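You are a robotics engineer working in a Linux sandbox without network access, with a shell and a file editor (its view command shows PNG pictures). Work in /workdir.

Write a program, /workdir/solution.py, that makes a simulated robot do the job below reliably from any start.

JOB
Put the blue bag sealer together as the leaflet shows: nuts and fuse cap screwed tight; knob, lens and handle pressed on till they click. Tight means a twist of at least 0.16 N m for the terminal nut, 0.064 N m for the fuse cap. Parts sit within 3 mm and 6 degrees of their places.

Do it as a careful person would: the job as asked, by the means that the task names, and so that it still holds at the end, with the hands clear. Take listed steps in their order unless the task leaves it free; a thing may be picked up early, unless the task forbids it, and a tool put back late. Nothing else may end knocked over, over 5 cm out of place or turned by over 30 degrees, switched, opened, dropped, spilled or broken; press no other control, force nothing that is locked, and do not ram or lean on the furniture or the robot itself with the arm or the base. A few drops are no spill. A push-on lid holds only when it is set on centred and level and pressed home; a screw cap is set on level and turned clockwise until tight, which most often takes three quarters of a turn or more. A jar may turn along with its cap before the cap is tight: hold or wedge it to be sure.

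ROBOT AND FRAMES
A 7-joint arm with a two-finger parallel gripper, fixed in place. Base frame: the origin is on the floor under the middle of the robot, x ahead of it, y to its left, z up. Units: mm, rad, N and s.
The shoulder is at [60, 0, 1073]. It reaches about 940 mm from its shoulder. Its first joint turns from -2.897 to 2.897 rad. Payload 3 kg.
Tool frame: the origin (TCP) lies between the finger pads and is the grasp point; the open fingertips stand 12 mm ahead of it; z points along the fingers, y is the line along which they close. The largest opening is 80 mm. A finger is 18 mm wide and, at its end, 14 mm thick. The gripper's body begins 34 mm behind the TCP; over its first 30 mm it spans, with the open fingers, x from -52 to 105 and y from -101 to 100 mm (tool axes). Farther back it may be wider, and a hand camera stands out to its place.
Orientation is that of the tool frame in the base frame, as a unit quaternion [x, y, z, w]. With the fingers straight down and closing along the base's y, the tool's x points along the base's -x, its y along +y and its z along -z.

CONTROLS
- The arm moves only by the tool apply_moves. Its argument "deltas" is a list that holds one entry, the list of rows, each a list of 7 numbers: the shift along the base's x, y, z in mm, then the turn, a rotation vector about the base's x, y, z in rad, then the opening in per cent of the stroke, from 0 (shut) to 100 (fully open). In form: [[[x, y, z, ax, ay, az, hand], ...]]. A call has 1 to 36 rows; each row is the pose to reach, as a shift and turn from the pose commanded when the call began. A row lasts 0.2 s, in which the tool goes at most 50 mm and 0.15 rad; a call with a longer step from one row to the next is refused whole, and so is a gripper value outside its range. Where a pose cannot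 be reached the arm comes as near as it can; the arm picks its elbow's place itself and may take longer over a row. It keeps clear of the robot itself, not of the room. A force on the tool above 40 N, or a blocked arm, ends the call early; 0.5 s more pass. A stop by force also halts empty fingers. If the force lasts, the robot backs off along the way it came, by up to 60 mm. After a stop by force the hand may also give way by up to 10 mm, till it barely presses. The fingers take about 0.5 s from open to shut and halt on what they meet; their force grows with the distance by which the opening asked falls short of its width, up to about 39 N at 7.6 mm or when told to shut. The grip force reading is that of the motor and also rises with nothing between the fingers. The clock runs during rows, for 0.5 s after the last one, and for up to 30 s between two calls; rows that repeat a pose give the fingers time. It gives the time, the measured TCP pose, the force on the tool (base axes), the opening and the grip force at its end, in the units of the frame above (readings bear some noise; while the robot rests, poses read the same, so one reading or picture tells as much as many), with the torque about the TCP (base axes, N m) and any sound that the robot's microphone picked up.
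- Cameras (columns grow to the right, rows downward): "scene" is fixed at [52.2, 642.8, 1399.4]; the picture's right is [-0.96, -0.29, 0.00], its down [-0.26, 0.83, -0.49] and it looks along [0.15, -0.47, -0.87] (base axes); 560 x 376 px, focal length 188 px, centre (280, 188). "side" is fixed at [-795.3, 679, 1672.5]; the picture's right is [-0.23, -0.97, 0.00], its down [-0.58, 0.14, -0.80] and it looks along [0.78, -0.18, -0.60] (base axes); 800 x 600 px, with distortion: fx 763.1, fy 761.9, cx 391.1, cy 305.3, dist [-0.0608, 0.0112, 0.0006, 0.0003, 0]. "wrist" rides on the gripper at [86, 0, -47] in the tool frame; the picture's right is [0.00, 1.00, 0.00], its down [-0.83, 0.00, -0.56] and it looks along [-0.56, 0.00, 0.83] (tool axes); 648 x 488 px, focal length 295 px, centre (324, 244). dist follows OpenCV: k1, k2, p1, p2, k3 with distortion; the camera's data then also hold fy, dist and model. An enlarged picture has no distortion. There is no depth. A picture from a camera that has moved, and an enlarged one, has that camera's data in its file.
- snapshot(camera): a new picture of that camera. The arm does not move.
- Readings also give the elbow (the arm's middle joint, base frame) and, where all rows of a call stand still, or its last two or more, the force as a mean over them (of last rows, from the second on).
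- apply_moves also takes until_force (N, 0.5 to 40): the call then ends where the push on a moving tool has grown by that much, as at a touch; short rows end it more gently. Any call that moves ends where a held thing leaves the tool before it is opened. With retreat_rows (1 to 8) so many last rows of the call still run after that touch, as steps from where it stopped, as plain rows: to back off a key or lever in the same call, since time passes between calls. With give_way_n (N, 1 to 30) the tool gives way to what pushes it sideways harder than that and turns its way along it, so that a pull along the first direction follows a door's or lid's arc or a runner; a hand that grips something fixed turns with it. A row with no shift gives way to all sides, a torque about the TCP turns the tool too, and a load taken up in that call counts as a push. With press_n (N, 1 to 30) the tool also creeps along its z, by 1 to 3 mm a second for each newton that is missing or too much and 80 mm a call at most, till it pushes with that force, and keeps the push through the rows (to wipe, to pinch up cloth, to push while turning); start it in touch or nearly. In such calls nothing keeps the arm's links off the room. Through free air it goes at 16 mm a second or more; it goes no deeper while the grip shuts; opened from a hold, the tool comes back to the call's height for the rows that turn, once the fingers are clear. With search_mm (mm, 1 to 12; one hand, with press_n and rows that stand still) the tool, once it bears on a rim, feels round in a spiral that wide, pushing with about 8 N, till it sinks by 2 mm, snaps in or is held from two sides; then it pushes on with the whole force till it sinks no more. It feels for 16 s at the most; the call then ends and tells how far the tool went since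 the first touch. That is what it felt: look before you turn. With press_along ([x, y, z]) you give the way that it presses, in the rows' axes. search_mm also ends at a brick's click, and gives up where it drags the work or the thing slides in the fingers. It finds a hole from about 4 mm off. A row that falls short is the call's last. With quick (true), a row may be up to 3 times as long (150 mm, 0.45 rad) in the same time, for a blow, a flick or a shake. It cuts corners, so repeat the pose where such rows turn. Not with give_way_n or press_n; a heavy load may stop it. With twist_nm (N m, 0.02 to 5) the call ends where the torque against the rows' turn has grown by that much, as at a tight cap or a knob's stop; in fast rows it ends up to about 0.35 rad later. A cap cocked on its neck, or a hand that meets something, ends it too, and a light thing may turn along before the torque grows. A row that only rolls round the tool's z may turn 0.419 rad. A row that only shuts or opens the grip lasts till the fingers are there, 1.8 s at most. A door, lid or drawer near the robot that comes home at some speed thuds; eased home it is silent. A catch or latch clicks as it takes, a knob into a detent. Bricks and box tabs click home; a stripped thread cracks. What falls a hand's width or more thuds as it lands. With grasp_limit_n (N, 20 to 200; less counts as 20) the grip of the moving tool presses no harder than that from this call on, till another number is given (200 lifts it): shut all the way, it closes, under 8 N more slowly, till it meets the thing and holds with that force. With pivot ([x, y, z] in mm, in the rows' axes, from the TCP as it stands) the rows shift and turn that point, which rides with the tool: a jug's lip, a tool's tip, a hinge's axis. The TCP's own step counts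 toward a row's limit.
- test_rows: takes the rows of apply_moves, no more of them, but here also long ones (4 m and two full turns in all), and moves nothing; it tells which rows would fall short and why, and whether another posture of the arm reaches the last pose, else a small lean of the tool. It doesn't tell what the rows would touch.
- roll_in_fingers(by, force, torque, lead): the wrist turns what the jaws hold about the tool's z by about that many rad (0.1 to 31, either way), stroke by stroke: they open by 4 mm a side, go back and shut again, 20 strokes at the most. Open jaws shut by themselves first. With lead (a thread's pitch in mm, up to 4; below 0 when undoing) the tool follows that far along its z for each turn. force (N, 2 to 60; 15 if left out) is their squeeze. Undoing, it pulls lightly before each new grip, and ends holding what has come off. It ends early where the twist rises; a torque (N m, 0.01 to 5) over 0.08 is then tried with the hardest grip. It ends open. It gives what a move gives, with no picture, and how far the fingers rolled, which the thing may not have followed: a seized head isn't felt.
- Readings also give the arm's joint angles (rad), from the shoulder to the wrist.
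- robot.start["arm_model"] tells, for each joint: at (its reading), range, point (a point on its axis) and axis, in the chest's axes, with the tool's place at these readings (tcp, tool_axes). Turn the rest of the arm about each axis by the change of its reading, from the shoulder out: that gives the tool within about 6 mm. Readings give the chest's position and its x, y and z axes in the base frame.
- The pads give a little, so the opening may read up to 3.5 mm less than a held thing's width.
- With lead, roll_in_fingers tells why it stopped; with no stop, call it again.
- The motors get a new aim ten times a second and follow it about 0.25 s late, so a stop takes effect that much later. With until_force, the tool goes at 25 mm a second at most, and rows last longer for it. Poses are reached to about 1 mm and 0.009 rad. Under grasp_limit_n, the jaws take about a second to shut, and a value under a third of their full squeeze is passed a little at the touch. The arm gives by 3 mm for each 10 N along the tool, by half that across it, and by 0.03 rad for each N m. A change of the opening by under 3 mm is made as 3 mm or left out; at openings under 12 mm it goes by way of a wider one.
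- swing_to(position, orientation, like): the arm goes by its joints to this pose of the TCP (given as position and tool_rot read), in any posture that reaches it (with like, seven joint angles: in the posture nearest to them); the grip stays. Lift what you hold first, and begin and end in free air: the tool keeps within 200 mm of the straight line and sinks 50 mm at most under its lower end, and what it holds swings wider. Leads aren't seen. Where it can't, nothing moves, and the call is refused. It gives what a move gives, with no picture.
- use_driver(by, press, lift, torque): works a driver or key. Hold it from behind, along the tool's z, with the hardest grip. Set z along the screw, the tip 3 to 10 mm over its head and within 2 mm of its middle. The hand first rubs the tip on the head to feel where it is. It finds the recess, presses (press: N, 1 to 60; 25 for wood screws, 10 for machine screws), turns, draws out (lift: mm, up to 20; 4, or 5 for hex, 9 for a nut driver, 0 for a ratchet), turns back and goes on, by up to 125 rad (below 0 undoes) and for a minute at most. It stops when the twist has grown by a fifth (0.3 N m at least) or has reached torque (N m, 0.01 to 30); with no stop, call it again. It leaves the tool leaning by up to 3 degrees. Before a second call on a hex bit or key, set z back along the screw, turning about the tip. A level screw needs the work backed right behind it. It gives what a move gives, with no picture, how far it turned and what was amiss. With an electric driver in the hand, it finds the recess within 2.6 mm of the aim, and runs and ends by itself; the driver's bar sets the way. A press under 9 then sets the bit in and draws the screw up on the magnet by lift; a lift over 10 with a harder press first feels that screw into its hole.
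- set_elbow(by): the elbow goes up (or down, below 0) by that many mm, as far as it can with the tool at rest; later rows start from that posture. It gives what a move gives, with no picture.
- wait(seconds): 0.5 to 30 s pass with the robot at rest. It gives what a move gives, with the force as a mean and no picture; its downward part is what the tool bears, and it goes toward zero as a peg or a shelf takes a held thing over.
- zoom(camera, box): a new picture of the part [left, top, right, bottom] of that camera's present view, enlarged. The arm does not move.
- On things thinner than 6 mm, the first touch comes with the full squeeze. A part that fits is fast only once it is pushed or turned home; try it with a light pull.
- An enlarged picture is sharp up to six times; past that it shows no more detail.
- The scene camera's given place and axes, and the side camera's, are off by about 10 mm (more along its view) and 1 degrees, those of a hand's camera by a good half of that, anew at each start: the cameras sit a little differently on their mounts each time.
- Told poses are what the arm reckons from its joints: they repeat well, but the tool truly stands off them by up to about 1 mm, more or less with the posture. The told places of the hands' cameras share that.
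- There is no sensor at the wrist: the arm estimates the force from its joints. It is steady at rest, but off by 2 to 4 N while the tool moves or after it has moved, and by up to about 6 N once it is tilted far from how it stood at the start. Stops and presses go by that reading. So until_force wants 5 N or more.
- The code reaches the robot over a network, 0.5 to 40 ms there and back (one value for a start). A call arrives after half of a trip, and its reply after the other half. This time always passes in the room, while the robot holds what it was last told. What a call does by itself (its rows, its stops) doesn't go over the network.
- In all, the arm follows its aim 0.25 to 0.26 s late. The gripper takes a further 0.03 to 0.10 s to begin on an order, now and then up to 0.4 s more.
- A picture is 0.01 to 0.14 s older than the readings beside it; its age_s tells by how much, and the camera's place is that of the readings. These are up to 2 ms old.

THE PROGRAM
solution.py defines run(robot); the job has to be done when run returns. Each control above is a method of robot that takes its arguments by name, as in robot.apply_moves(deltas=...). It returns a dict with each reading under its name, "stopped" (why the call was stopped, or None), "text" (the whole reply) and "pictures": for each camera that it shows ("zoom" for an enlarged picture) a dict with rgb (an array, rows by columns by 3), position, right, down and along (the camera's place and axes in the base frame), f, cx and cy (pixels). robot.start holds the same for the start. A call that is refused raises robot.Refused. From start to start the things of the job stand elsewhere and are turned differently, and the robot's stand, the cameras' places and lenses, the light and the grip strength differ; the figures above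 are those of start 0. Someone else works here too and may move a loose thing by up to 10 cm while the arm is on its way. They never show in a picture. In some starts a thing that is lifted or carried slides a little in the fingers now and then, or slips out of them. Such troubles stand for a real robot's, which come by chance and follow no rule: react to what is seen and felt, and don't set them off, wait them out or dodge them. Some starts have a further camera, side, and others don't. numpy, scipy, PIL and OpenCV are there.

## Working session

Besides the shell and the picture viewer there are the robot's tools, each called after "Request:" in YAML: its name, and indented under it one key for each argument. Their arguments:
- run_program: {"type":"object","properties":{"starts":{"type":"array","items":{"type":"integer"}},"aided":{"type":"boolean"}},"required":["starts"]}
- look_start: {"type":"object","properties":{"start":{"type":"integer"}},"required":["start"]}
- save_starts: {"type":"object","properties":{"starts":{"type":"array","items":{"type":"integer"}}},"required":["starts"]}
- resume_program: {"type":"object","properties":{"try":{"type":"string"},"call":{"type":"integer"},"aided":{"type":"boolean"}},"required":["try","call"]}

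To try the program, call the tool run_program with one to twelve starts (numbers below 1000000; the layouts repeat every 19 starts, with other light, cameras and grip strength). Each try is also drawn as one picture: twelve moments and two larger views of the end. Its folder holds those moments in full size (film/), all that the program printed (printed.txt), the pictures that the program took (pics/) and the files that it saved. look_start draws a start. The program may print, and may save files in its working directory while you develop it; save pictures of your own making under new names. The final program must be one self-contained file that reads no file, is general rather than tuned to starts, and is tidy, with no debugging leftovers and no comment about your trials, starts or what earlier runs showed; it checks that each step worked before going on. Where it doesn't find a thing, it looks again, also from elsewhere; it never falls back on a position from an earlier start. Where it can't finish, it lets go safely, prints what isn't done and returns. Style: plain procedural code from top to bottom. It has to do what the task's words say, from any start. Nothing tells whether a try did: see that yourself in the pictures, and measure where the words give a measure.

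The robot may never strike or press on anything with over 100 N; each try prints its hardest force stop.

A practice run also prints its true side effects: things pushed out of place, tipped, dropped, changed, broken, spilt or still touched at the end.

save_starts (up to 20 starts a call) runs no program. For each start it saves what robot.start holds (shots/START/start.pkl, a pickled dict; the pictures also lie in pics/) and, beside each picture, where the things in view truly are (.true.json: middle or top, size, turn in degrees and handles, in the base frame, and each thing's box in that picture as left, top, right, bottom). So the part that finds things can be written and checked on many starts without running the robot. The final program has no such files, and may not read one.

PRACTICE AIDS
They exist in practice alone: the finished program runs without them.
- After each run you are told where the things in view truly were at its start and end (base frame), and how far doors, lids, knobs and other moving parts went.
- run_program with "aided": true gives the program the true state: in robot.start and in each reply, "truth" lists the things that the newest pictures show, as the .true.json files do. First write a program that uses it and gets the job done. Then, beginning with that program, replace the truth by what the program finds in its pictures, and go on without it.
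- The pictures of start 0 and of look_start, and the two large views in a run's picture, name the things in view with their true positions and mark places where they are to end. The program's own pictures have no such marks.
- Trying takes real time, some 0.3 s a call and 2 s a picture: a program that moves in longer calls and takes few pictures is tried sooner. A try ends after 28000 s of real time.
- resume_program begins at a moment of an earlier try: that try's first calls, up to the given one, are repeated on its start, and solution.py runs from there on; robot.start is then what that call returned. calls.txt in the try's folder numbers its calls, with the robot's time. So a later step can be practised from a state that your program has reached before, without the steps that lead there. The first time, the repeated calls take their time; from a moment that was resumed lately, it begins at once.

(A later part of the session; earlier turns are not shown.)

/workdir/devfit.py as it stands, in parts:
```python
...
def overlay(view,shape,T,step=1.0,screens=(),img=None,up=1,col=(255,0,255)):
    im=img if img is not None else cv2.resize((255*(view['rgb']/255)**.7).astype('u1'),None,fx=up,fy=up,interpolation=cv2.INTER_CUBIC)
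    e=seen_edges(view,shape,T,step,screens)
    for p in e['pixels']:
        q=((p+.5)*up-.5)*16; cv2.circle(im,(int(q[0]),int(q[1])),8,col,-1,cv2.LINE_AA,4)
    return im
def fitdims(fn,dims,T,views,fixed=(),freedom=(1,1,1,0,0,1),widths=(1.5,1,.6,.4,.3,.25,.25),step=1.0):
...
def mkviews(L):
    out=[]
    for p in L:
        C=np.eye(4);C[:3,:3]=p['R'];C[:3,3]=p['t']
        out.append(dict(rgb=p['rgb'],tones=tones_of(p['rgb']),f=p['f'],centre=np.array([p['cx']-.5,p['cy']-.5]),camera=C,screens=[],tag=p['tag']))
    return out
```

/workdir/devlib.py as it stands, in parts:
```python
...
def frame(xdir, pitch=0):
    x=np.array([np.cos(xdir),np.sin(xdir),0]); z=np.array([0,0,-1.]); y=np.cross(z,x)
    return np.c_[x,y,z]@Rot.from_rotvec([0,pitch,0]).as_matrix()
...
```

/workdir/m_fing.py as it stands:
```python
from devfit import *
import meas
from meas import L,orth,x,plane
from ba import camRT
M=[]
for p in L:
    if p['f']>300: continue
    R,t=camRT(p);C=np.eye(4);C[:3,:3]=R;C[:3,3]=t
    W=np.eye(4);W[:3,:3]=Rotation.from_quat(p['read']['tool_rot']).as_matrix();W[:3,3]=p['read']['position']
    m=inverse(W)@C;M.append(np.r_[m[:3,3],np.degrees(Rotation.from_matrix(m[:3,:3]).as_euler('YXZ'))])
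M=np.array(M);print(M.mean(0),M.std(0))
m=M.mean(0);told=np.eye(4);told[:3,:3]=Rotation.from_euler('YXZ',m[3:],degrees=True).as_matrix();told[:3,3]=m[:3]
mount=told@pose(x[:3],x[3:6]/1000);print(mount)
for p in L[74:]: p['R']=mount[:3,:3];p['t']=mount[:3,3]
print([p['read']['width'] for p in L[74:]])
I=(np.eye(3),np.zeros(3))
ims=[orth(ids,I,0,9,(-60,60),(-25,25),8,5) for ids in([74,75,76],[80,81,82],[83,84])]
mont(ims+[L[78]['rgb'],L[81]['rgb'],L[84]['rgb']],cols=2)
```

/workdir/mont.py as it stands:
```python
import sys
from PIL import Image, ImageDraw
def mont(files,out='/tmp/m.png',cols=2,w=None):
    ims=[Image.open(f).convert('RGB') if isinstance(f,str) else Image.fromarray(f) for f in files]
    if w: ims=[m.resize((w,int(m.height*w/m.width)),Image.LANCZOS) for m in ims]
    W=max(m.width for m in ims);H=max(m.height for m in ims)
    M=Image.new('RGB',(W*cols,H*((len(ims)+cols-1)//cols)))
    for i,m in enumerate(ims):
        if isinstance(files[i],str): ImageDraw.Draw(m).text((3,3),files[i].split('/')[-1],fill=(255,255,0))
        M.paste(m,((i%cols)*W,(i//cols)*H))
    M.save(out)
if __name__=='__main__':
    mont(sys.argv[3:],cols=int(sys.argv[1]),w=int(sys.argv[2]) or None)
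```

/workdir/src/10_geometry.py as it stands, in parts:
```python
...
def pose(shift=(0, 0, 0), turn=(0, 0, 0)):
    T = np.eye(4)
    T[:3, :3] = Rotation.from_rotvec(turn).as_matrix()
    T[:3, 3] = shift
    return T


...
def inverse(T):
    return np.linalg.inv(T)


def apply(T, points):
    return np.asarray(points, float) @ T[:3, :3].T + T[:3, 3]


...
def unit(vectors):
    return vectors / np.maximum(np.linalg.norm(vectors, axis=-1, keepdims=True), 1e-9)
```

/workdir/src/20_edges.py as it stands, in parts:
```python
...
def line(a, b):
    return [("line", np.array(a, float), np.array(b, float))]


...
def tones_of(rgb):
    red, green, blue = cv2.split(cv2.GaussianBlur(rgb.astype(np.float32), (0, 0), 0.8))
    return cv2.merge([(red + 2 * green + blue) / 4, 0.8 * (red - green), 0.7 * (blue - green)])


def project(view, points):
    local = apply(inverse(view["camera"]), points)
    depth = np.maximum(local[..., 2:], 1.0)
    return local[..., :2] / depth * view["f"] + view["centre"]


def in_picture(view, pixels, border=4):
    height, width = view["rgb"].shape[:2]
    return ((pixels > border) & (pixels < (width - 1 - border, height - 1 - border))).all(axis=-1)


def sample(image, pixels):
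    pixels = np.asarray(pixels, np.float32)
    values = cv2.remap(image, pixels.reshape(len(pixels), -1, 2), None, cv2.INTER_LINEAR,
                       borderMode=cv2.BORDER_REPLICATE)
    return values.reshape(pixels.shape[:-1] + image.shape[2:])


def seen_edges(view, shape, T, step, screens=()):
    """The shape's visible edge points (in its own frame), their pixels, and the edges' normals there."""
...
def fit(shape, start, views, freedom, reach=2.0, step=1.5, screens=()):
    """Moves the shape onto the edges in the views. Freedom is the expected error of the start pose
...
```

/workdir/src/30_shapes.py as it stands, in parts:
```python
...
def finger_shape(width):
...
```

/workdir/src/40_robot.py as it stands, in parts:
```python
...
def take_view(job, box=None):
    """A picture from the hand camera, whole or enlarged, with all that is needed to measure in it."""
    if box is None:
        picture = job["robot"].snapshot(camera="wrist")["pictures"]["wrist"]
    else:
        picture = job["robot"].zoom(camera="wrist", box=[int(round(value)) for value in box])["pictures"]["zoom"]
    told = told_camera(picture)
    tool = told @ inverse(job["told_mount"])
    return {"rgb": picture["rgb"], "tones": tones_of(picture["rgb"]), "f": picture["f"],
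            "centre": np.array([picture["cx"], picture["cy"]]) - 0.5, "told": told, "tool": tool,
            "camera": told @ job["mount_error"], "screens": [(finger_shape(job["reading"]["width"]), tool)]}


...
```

View /tmp/m.png

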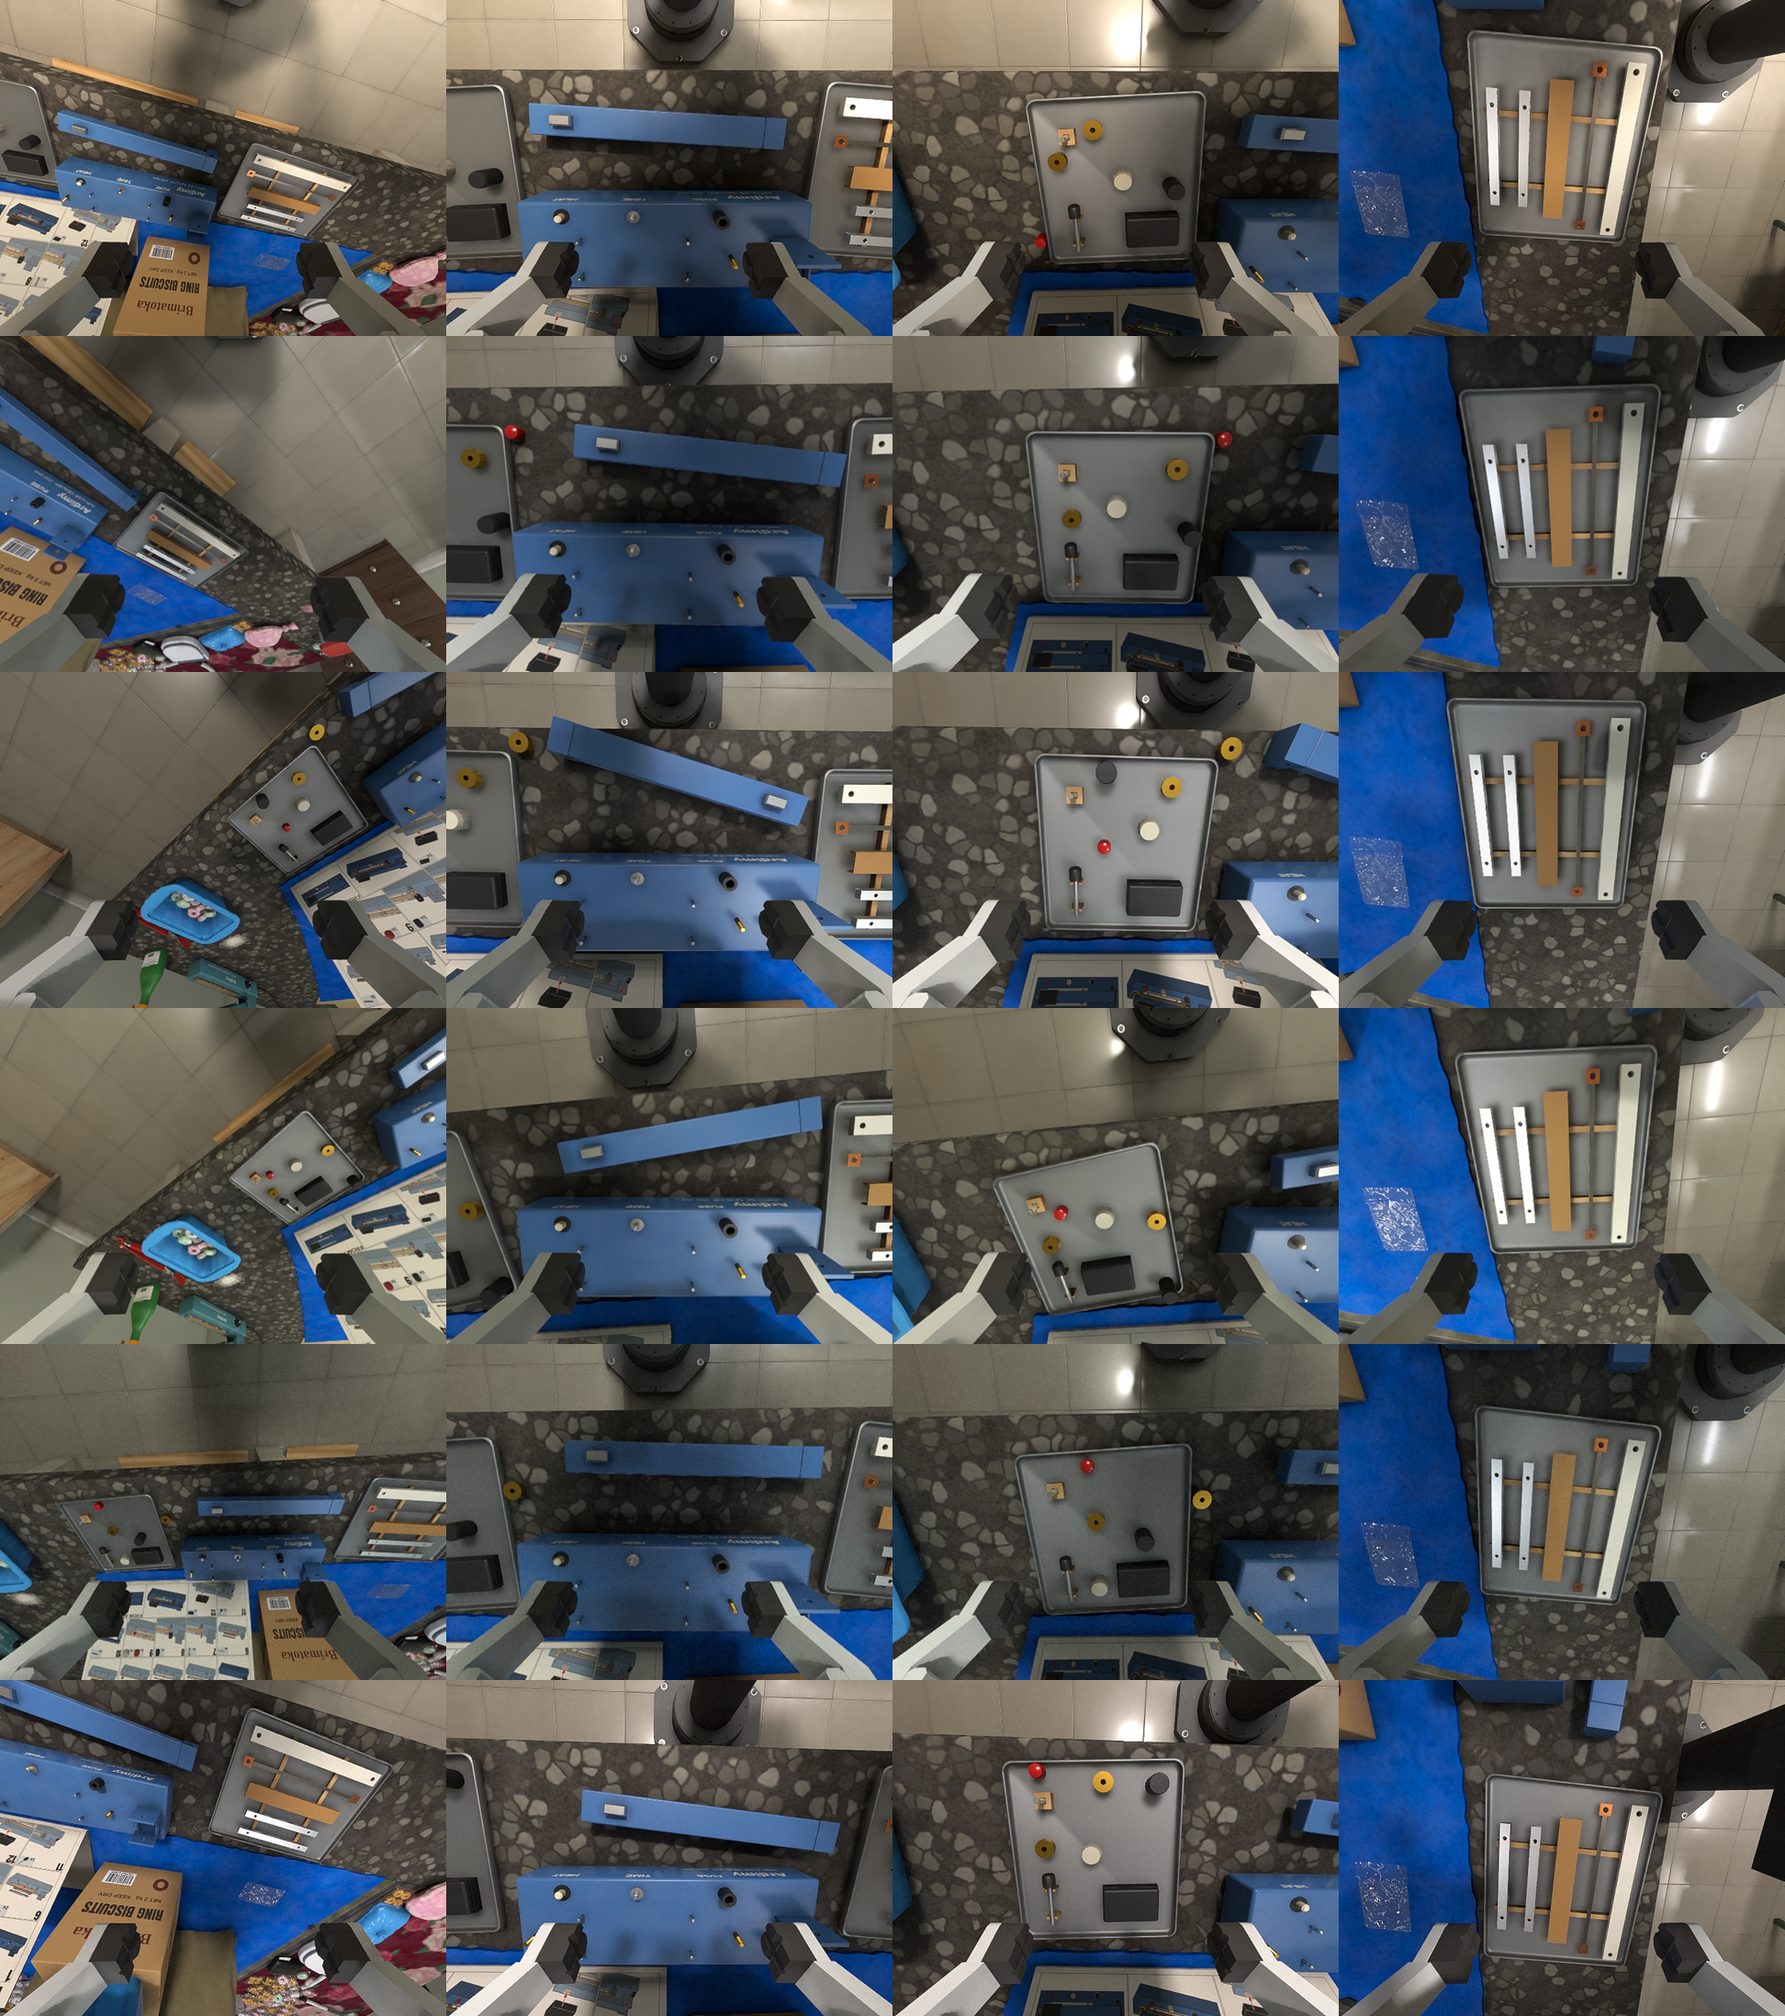

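```bash
cd /workdir; cat > src/32_calib.py <<'E'

# ---------------------------------------------------------------- the counter's height and the camera's mount

def plan_view(view, frame, low, high, cell):
    """The picture redrawn as seen square on to the frame's x-y plane, and where it has anything to show."""
    x, y = np.meshgrid(np.arange(low[0], high[0], cell), np.arange(low[1], high[1], cell))
    points = apply(frame, np.dstack([x, y, np.zeros_like(x)]))
    pixels = project(view, points)
    shown = in_picture(view, pixels) & (apply(inverse(view["camera"]), points)[..., 2] > 20)
    shown &= sample(view["free"], pixels) > 254
    return sample(view["rgb"], pixels), shown


def texture_of(rgb):
    grey = np.log(cv2.cvtColor(rgb, cv2.COLOR_RGB2GRAY).astype(np.float32) + 8)
    grey = cv2.GaussianBlur(grey, (0, 0), 0.8) - cv2.GaussianBlur(grey, (0, 0), 12)
    return np.clip(128 + 200 * grey, 0, 255).astype(np.uint8)


def rays_through(view, pixels):
    local = np.c_[(np.asarray(pixels) - view["centre"]) / view["f"], np.ones(len(pixels))]
    return unit(local @ view["camera"][:3, :3].T)


def counter_height(first, second):
    """The height, well above the floor, at which most of the marks that both views show lie."""
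    finder = cv2.SIFT_create(3000, contrastThreshold=0.02)
    (keys_a, marks_a), (keys_b, marks_b) = (finder.detectAndCompute(texture_of(view["rgb"]), view["free"])
                                            for view in (first, second))
    pairs = [a for a, b in cv2.BFMatcher().knnMatch(marks_a, marks_b, k=2) if a.distance < 0.75 * b.distance]
    if len(pairs) < 30:
        return None
    rays_a = rays_through(first, [keys_a[pair.queryIdx].pt for pair in pairs])
    rays_b = rays_through(second, [keys_b[pair.trainIdx].pt for pair in pairs])
    base, across = second["camera"][:3, 3] - first["camera"][:3, 3], np.cross(rays_a, rays_b)
    depth = (np.cross(base, rays_b) * across).sum(axis=1) / np.maximum((across ** 2).sum(axis=1), 1e-9)
    heights = first["camera"][2, 3] + depth * rays_a[:, 2]
    heights = heights[(np.abs(unit(across) @ base) < 6) & (depth > 150) & (depth < 750) & (heights > 300)]
    if len(heights) < 20:
        return None
    commonest = heights[np.argmax((np.abs(heights[:, None] - heights) < 8).sum(axis=1))]
    return float(np.median(heights[np.abs(heights - commonest) < 12]))


def counter_matches(views, frame, low, high):
    """Marks on the counter that two views share: the views' numbers and the rays in each camera's frame."""
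    plans = [plan_view(view, frame, low, high, 1.0) for view in views]
    plans = [(texture_of(rgb), cv2.erode(shown.astype(np.uint8), np.ones((25, 25)))) for rgb, shown in plans]
    matches = []
    for i, (image_a, shown_a) in enumerate(plans):
        for j, (image_b, shown_b) in enumerate(plans[:i]):
            here = cv2.goodFeaturesToTrack(cv2.GaussianBlur(image_a, (0, 0), 1.5), 1000, 0.004, 10,
                                           mask=shown_a & shown_b, blockSize=9)
            if here is None:
                continue
            there = cv2.calcOpticalFlowPyrLK(image_a, image_b, here, None, winSize=(25, 25), maxLevel=2)[0]
            back = cv2.calcOpticalFlowPyrLK(image_b, image_a, there, None, winSize=(25, 25), maxLevel=2)[0]
            for a, b, c in zip(here[:, 0], there[:, 0], back[:, 0]):
                if np.linalg.norm(c - a) > 0.3 or np.linalg.norm(b - a) > 40:
                    continue
                patches = cv2.getRectSubPix(image_a, (25, 25), a), cv2.getRectSubPix(image_b, (25, 25), b)
                if cv2.matchTemplate(*patches, cv2.TM_CCOEFF_NORMED)[0, 0] > 0.85:
                    rays = [apply(inverse(views[k]["camera"]) @ frame, (*(spot + low), 0)) for k, spot in ((i, a), (j, b))]
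                    matches.append([i, j, *rays[0], *rays[1]])
    return np.array(matches).reshape(-1, 8)


def solve_mount(views, matches, guess):
    """The mount's error and the counter's height that make the views agree, and how many marks then do."""
    told = np.array([view["told"] for view in views])

    def misfit(values):
        cameras = told @ pose(values[:3], values[3:6] / 1000)
        spots = []
        for numbers, rays in ((matches[:, 0], matches[:, 2:5]), (matches[:, 1], matches[:, 5:])):
            chosen = cameras[numbers.astype(int)]
            rays = np.einsum("nij,nj->ni", chosen[:, :3, :3], rays)
            spots.append(chosen[:, :2, 3] + rays[:, :2] * ((values[6] - chosen[:, 2, 3]) / rays[:, 2])[:, None])
        return np.r_[(spots[0] - spots[1]).ravel(), values[:6] / 100]

    for scale in (4.0, 1.5, 0.5):
        guess = least_squares(misfit, guess, loss="cauchy", f_scale=scale).x
    return guess, int((np.linalg.norm(misfit(guess)[:-6].reshape(-1, 2), axis=1) < 0.7).sum())

E
python3 - <<'E'
s=open('/workdir/src/40_robot.py').read()
s=s.replace('''    return {"rgb": picture["rgb"], "tones": tones_of(picture["rgb"]), "f": picture["f"],
            "centre": np.array([picture["cx"], picture["cy"]]) - 0.5, "told": told, "tool": tool,
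            "camera": told @ job["mount_error"], "screens": [(finger_shape(job["reading"]["width"]), tool)]}
''','''    view = {"rgb": picture["rgb"], "tones": tones_of(picture["rgb"]), "f": picture["f"],
            "centre": np.array([picture["cx"], picture["cy"]]) - 0.5, "told": told, "tool": tool,
            "camera": told @ job["mount_error"], "screens": [(finger_shape(job["reading"]["width"]), tool)]}
    view["free"] = free_of_fingers(view)
    return view
''')
open('/workdir/src/40_robot.py','w').write(s)
s=open('/workdir/src/30_shapes.py').read()
s+='''
def free_of_fingers(view):
    """A mask of the picture that leaves the fingers out."""
    mask = np.full(view["rgb"].shape[:2], 255, np.uint8)
    fingers, tool = view["screens"][0]
    for _, low, high in fingers:
        corners = np.array(np.meshgrid(*np.c_[low - 2, high + 2])).reshape(3, -1).T
        cv2.fillConvexPoly(mask, cv2.convexHull(project(view, apply(tool, corners)).astype(np.int32)), 0)
    return mask

'''
open('/workdir/src/30_shapes.py','w').write(s)
E
cat >> devfit.py <<'E'
import pickle
def load(d):
    L=pickle.load(open(d+'/log.pkl','rb'))
    for v in L['views']:
        if isinstance(v['rgb'],bytes): v['rgb']=cv2.imdecode(np.frombuffer(v['rgb'],'u1'),1)
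        v['tones']=tones_of(v['rgb']); v['free']=free_of_fingers(v)
    return L
E
cat > t_cal.py <<'E'
from devfit import *
import time
def padshape():
    return line((9,-8,-6),(9,8,-6))+line((9,-8.3,-5),(9,-8.3,7))+line((9,8.3,-5),(9,8.3,7))+line((9,-12,9.4),(9,12,9.4))+line((-9,-6,-5.6),(-9,6,-5.6))
for d in sorted(glob.glob('runs/005_*')):
    L=load(d);V={v['tag']:v for v in L['views']}
    t=time.time();h=counter_height(V['h0'],V['h1']);print(d,'height',h,'%.1f'%(time.time()-t))
    for tags in(('c0','c1','c2','c3','c4'),('c0','c1','c3','c4'),('c0','c1','c2','c3','c4','k0','k1','k2','s0','s1')):
        vs=[V[k] for k in tags]; x=np.r_[np.zeros(6),h]; t=time.time()
        for it in range(2):
            for v in vs: v['camera']=v['told']@pose(x[:3],x[3:6]/1000)
            fr=L['case'].copy();fr[2,3]=x[6]
            m=counter_matches(vs,fr,np.array([-600,-240]),(560,80)); x,n=solve_mount(vs,m,x)
        E=pose(x[:3],x[3:6]/1000)
        f=V['f'];f['camera']=f['told']@E;f['screens']=[]
        T,sh=fit(padshape(),f['tool'],[f],(0,2,2,0,0,0),step=.5)
        print('   ',x,n,len(m),'%.1fs'%(time.time()-t),'finger',(inverse(f['tool'])@T)[:3,3],round(sh,2))
    pickle.dump(x,open(d+'/cal.pkl','wb'))
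E
python3 t_cal.py
```

```text
runs/005_start20 height 700.0240522999634 0.3
    [  3.77  -0.05   0.94  10.55   2.03  -4.28 702.57] 398 606 1.4s finger [-0.   -0.11  0.23] 0.74
    [  3.68  -0.15   1.96  10.47   2.29  -5.48 702.42] 295 449 1.0s finger [-0.   -0.11  0.84] 0.74
    [  3.94  -0.44   0.24   8.91   1.71  -3.92 702.61] 1011 1455 3.9s finger [0.   0.   0.09] 0.72
runs/005_start22 height 724.353314258037 0.3
    [  2.05   3.82  14.41  -2.08  -6.5   -9.65 702.39] 553 785 1.3s finger [-0.   -1.23  0.72] 0.79
    [  1.99   3.76  15.53  -2.76  -6.25 -11.64 702.88] 401 552 1.0s finger [-0.   -1.22  1.26] 0.59
    [  1.66   3.75  12.85  -2.77  -5.31  -7.72 702.3 ] 1006 1715 3.5s finger [ 0.   -1.62 -0.01] 0.77
runs/005_start29 height 718.2322783789965 0.3
    [ -3.13  10.85  10.18   3.06  13.06  -6.44 702.67] 502 688 1.3s finger [-0.   -0.25  1.54] 0.59
    [ -3.19  10.99   9.84   2.93  13.24  -6.18 703.18] 358 482 1.0s finger [-0.   -0.3   1.21] 0.6
    [ -2.68  10.53   7.01   2.12  11.33  -2.38 702.34] 1252 1725 3.3s finger [0.   0.03 0.15] 0.8
runs/005_start34 height 714.3838362148279 0.3
    [ -2.5   -0.11  11.01  -1.5    5.81  -5.98 701.74] 349 572 1.3s finger [0.   0.11 1.69] 0.77
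    [ -2.6   -0.22   8.01  -1.4    5.88  -4.6  701.26] 267 411 0.9s finger [0.   0.04 0.43] 0.79
    [ -2.67  -0.05   9.37  -1.09   6.22  -6.44 701.6 ] 983 1437 2.8s finger [-0.    0.02  0.92] 0.8
runs/005_start35 height 701.0473158165812 0.3
    [  3.77   2.23   1.7   10.3    4.95  -6.11 702.07] 532 798 1.7s finger [-0.    0.07  0.07] 0.78
    [  3.77   2.26   0.88  10.25   4.97  -4.39 702.11] 448 599 1.2s finger [-0.   -0.   -0.39] 0.77
    [  4.33   1.54   0.71   8.25   2.88  -0.49 701.76] 1156 1833 3.6s finger [0.   0.22 0.06] 0.77
runs/005_start37 height 718.6737867872432 0.5
    [ -4.84   1.18   5.39  -5.45  15.42  -5.1  703.52] 576 993 1.7s finger [ 0.   -0.96 -1.58] 0.75
    [ -4.74   1.2   13.07  -5.46  15.4   -8.74 702.63] 442 561 1.0s finger [-0.   -0.63  2.63] 0.39
    [ -4.21   0.54   6.41  -7.05  13.88  -2.87 703.11] 1342 2261 3.7s finger [ 0.   -0.54 -0.58] 0.77
```

```bash
cd /workdir; cat >> src/20_edges.py <<'E'

def edge_field(view, spread):
    """How clearly edges run, and which way (as a doubled angle), within about so many pixels of each pixel."""
    tones = cv2.GaussianBlur(view["tones"], (0, 0), 0.5 + 0.25 * spread)
    dx, dy = (cv2.Sobel(tones, cv2.CV_32F, *order, scale=(1 + 0.4 * spread) / 8) for order in ((1, 0), (0, 1)))
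    xx, yy, xy = (cv2.GaussianBlur(product.sum(axis=2), (0, 0), 0.6 * spread) for product in (dx * dx, dy * dy, dx * dy))
    return np.dstack([xx - yy, 2 * xy]) / (xx + yy + 12.0)[..., None]


def scan(shape, start, views, span, cell, turns=((0, 0, 0),), screens=()):
    """Tries the shape on a grid of shifts up to span along its own axes, for each turn; returns the best pose."""
    axes = [np.arange(-np.ceil(half / cell), np.ceil(half / cell) + 1) * cell for half in span]
    shifts = np.array(np.meshgrid(*axes)).reshape(3, -1).T @ start[:3, :3].T
    fields, best = {}, (-np.inf, start)
    for turn in turns:
        T, score = start @ pose(turn=turn), np.zeros(len(shifts))
        for number, view in enumerate(views):
            edges = seen_edges(view, shape, T, 1.5, screens)
            if len(edges["points"]) < 8:
                continue
            if number not in fields:
                fields[number] = edge_field(view, max(1.0, 0.6 * cell * np.median(edges["scale"])))
            some = slice(None, None, 1 + len(edges["points"]) // 250)
            across, along = edges["normals"][some].T
            pixels = project(view, apply(T, edges["points"][some])[:, None] + shifts)
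            field = sample(fields[number], pixels) * in_picture(view, pixels)[..., None]
            score += (field[..., 0].T @ (across ** 2 - along ** 2) + field[..., 1].T @ (2 * across * along)) / len(across)
        if score.max() > best[0]:
            best = (score.max(), pose(shifts[score.argmax()]) @ T)
    return best[1]

E
cat > m_fing2.py <<'E'
from devfit import *
from meas import L,x
import meas
exec(open('m_fing.py').read().split("print([p['read']")[0].split('from ba import camRT')[1].replace('M=[]','from ba import camRT\nM=[]'))
V=mkviews(L[74:])
def fing(w,a,b,zt,zc,r,xf,k,xb,zb,c):
    s=[]
    for g in(-1,1):
        y=lambda d:g*(w/2+d)
        s+=line((xf,y(a),zt+1),(xf,y(a),6))+line((xf,y(b),zt+1),(xf,y(b),6))+line((xf,y(1.5),zt),(xf,y(a),zt))
        s+=line((xf,y(1),zc),(xf,y(b-1),zc))+line((xb,y(1),zb),(xb,y(c),zb))+line((xf-1,y(k),zt),(xb+1,y(c),zb))
    return s
ims=[]
for w,ids in((80,(1,2)),(48,(4,5)),(24,(7,8)),(0,(10,))):
    vs=[V[i] for i in ids]
    d=dict(w=w,a=8.3,b=13.1,zt=-6,zc=9.45,r=5,xf=9,k=7.2,xb=-9,zb=-5.8,c=7)
    d,T=fitdims(fing,d,np.eye(4),vs,fixed=('w','r','xf','xb'),freedom=(0,1,0,0,0,0),step=.5,widths=(.8,.5,.3,.25))
    ims+=[overlay(v,fing(**d),T,.5) for v in vs[:1]]
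mont(ims,cols=4,w=486)
E
python3 m_fing2.py
```

```text
[ 85.65   0.19 -47.65 -34.19  -0.04  89.96] [0.14 0.22 0.12 0.04 0.05 0.07]
[[  0.    -0.83  -0.56  92.67]
 [  1.     0.     0.01   1.64]
 [ -0.01  -0.56   0.83 -49.15]
 [  0.     0.     0.     1.  ]]
{'w': 80.0, 'a': 9.3, 'b': 14.11, 'zt': -5.85, 'zc': 9.47, 'r': 5.0, 'xf': 9.0, 'k': 8.35, 'xb': -9.0, 'zb': -5.66, 'c': 8.61} [0.   0.21 0.  ] [ 0. -0. -0.] share 0.93
{'w': 48.0, 'a': 9.34, 'b': 14.16, 'zt': -5.86, 'zc': 9.47, 'r': 5.0, 'xf': 9.0, 'k': 8.26, 'xb': -9.0, 'zb': -5.67, 'c': 8.38} [0.   0.21 0.  ] [ 0. -0. -0.] share 0.91
{'w': 24.0, 'a': 9.38, 'b': 14.25, 'zt': -5.86, 'zc': 9.46, 'r': 5.0, 'xf': 9.0, 'k': 8.17, 'xb': -9.0, 'zb': -5.67, 'c': 8.25} [0.  0.2 0. ] [ 0. -0. -0.] share 0.89
{'w': 0.0, 'a': 8.3, 'b': 13.18, 'zt': -5.87, 'zc': 9.47, 'r': 5.0, 'xf': 9.0, 'k': 6.95, 'xb': -9.0, 'zb': -5.72, 'c': 6.97} [0.   0.19 0.  ] [ 0. -0. -0.] share 0.88
```

View /tmp/m.png

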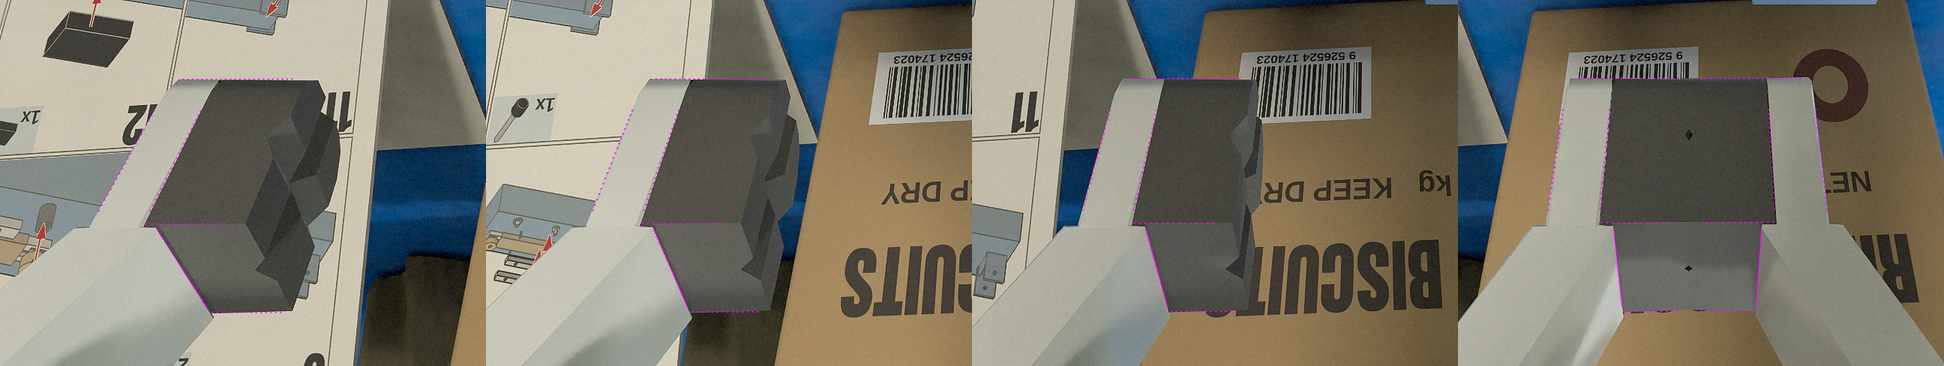

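```bash
cd /workdir && ls -la && cat build.sh && wc -l src/*.py dev/*.py
```

```text
total 120
drwxr-xr-x  9 agent agent  4096 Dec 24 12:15 .
drwxr-xr-x 22 root  root   4096 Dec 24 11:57 ..
drwxr-xr-x  2 agent agent  4096 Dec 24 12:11 __pycache__
-rw-r--r--  1 agent agent   902 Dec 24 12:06 ba.pkl
-rw-r--r--  1 agent agent  3240 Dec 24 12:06 ba.py
-rwxr-xr-x  1 agent agent   150 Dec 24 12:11 build.sh
drwxr-xr-x  2 agent agent  4096 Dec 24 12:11 dev
-rw-r--r--  1 agent agent  2817 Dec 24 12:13 devfit.py
-rw-r--r--  1 agent agent  2320 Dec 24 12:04 devlib.py
-rw-r--r--  1 agent agent  1252 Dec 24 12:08 m_case.py
-rw-r--r--  1 agent agent   865 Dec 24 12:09 m_fing.py
-rw-r--r--  1 agent agent   902 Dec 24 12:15 m_fing2.py
-rw-r--r--  1 agent agent  3129 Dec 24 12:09 m_parts.py
-rw-r--r--  1 agent agent  2264 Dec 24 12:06 meas.py
-rw-r--r--  1 agent agent   689 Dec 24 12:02 mont.py
drwxr-xr-x  2 agent agent  4096 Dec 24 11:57 pics
drwxr-xr-x 11 agent agent  4096 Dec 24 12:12 runs
drwxr-xr-x 21 agent agent  4096 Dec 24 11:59 shots
-rw-r--r--  1 agent agent 20844 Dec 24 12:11 solution.py
drwxr-xr-x  2 agent agent  4096 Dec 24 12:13 src
drwxr-xr-x  3 agent agent  4096 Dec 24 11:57 start0
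-rw-r--r--  1 agent agent   616 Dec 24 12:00 summ.py
-rw-r--r--  1 agent agent  1112 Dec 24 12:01 summ2.py
-rw-r--r--  1 agent agent  1119 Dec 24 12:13 t_cal.py
#!/bin/bash
# usage: build.sh [dev file]  -> solution.py
cd /workdir; cat $(ls src/*.py | sort) "$@" > solution.py; python3 -m py_compile solution.py
   42 src/10_geometry.py
  243 src/20_edges.py
   89 src/30_shapes.py
   84 src/32_calib.py
  124 src/40_robot.py
   23 dev/survey.py
  605 total
```

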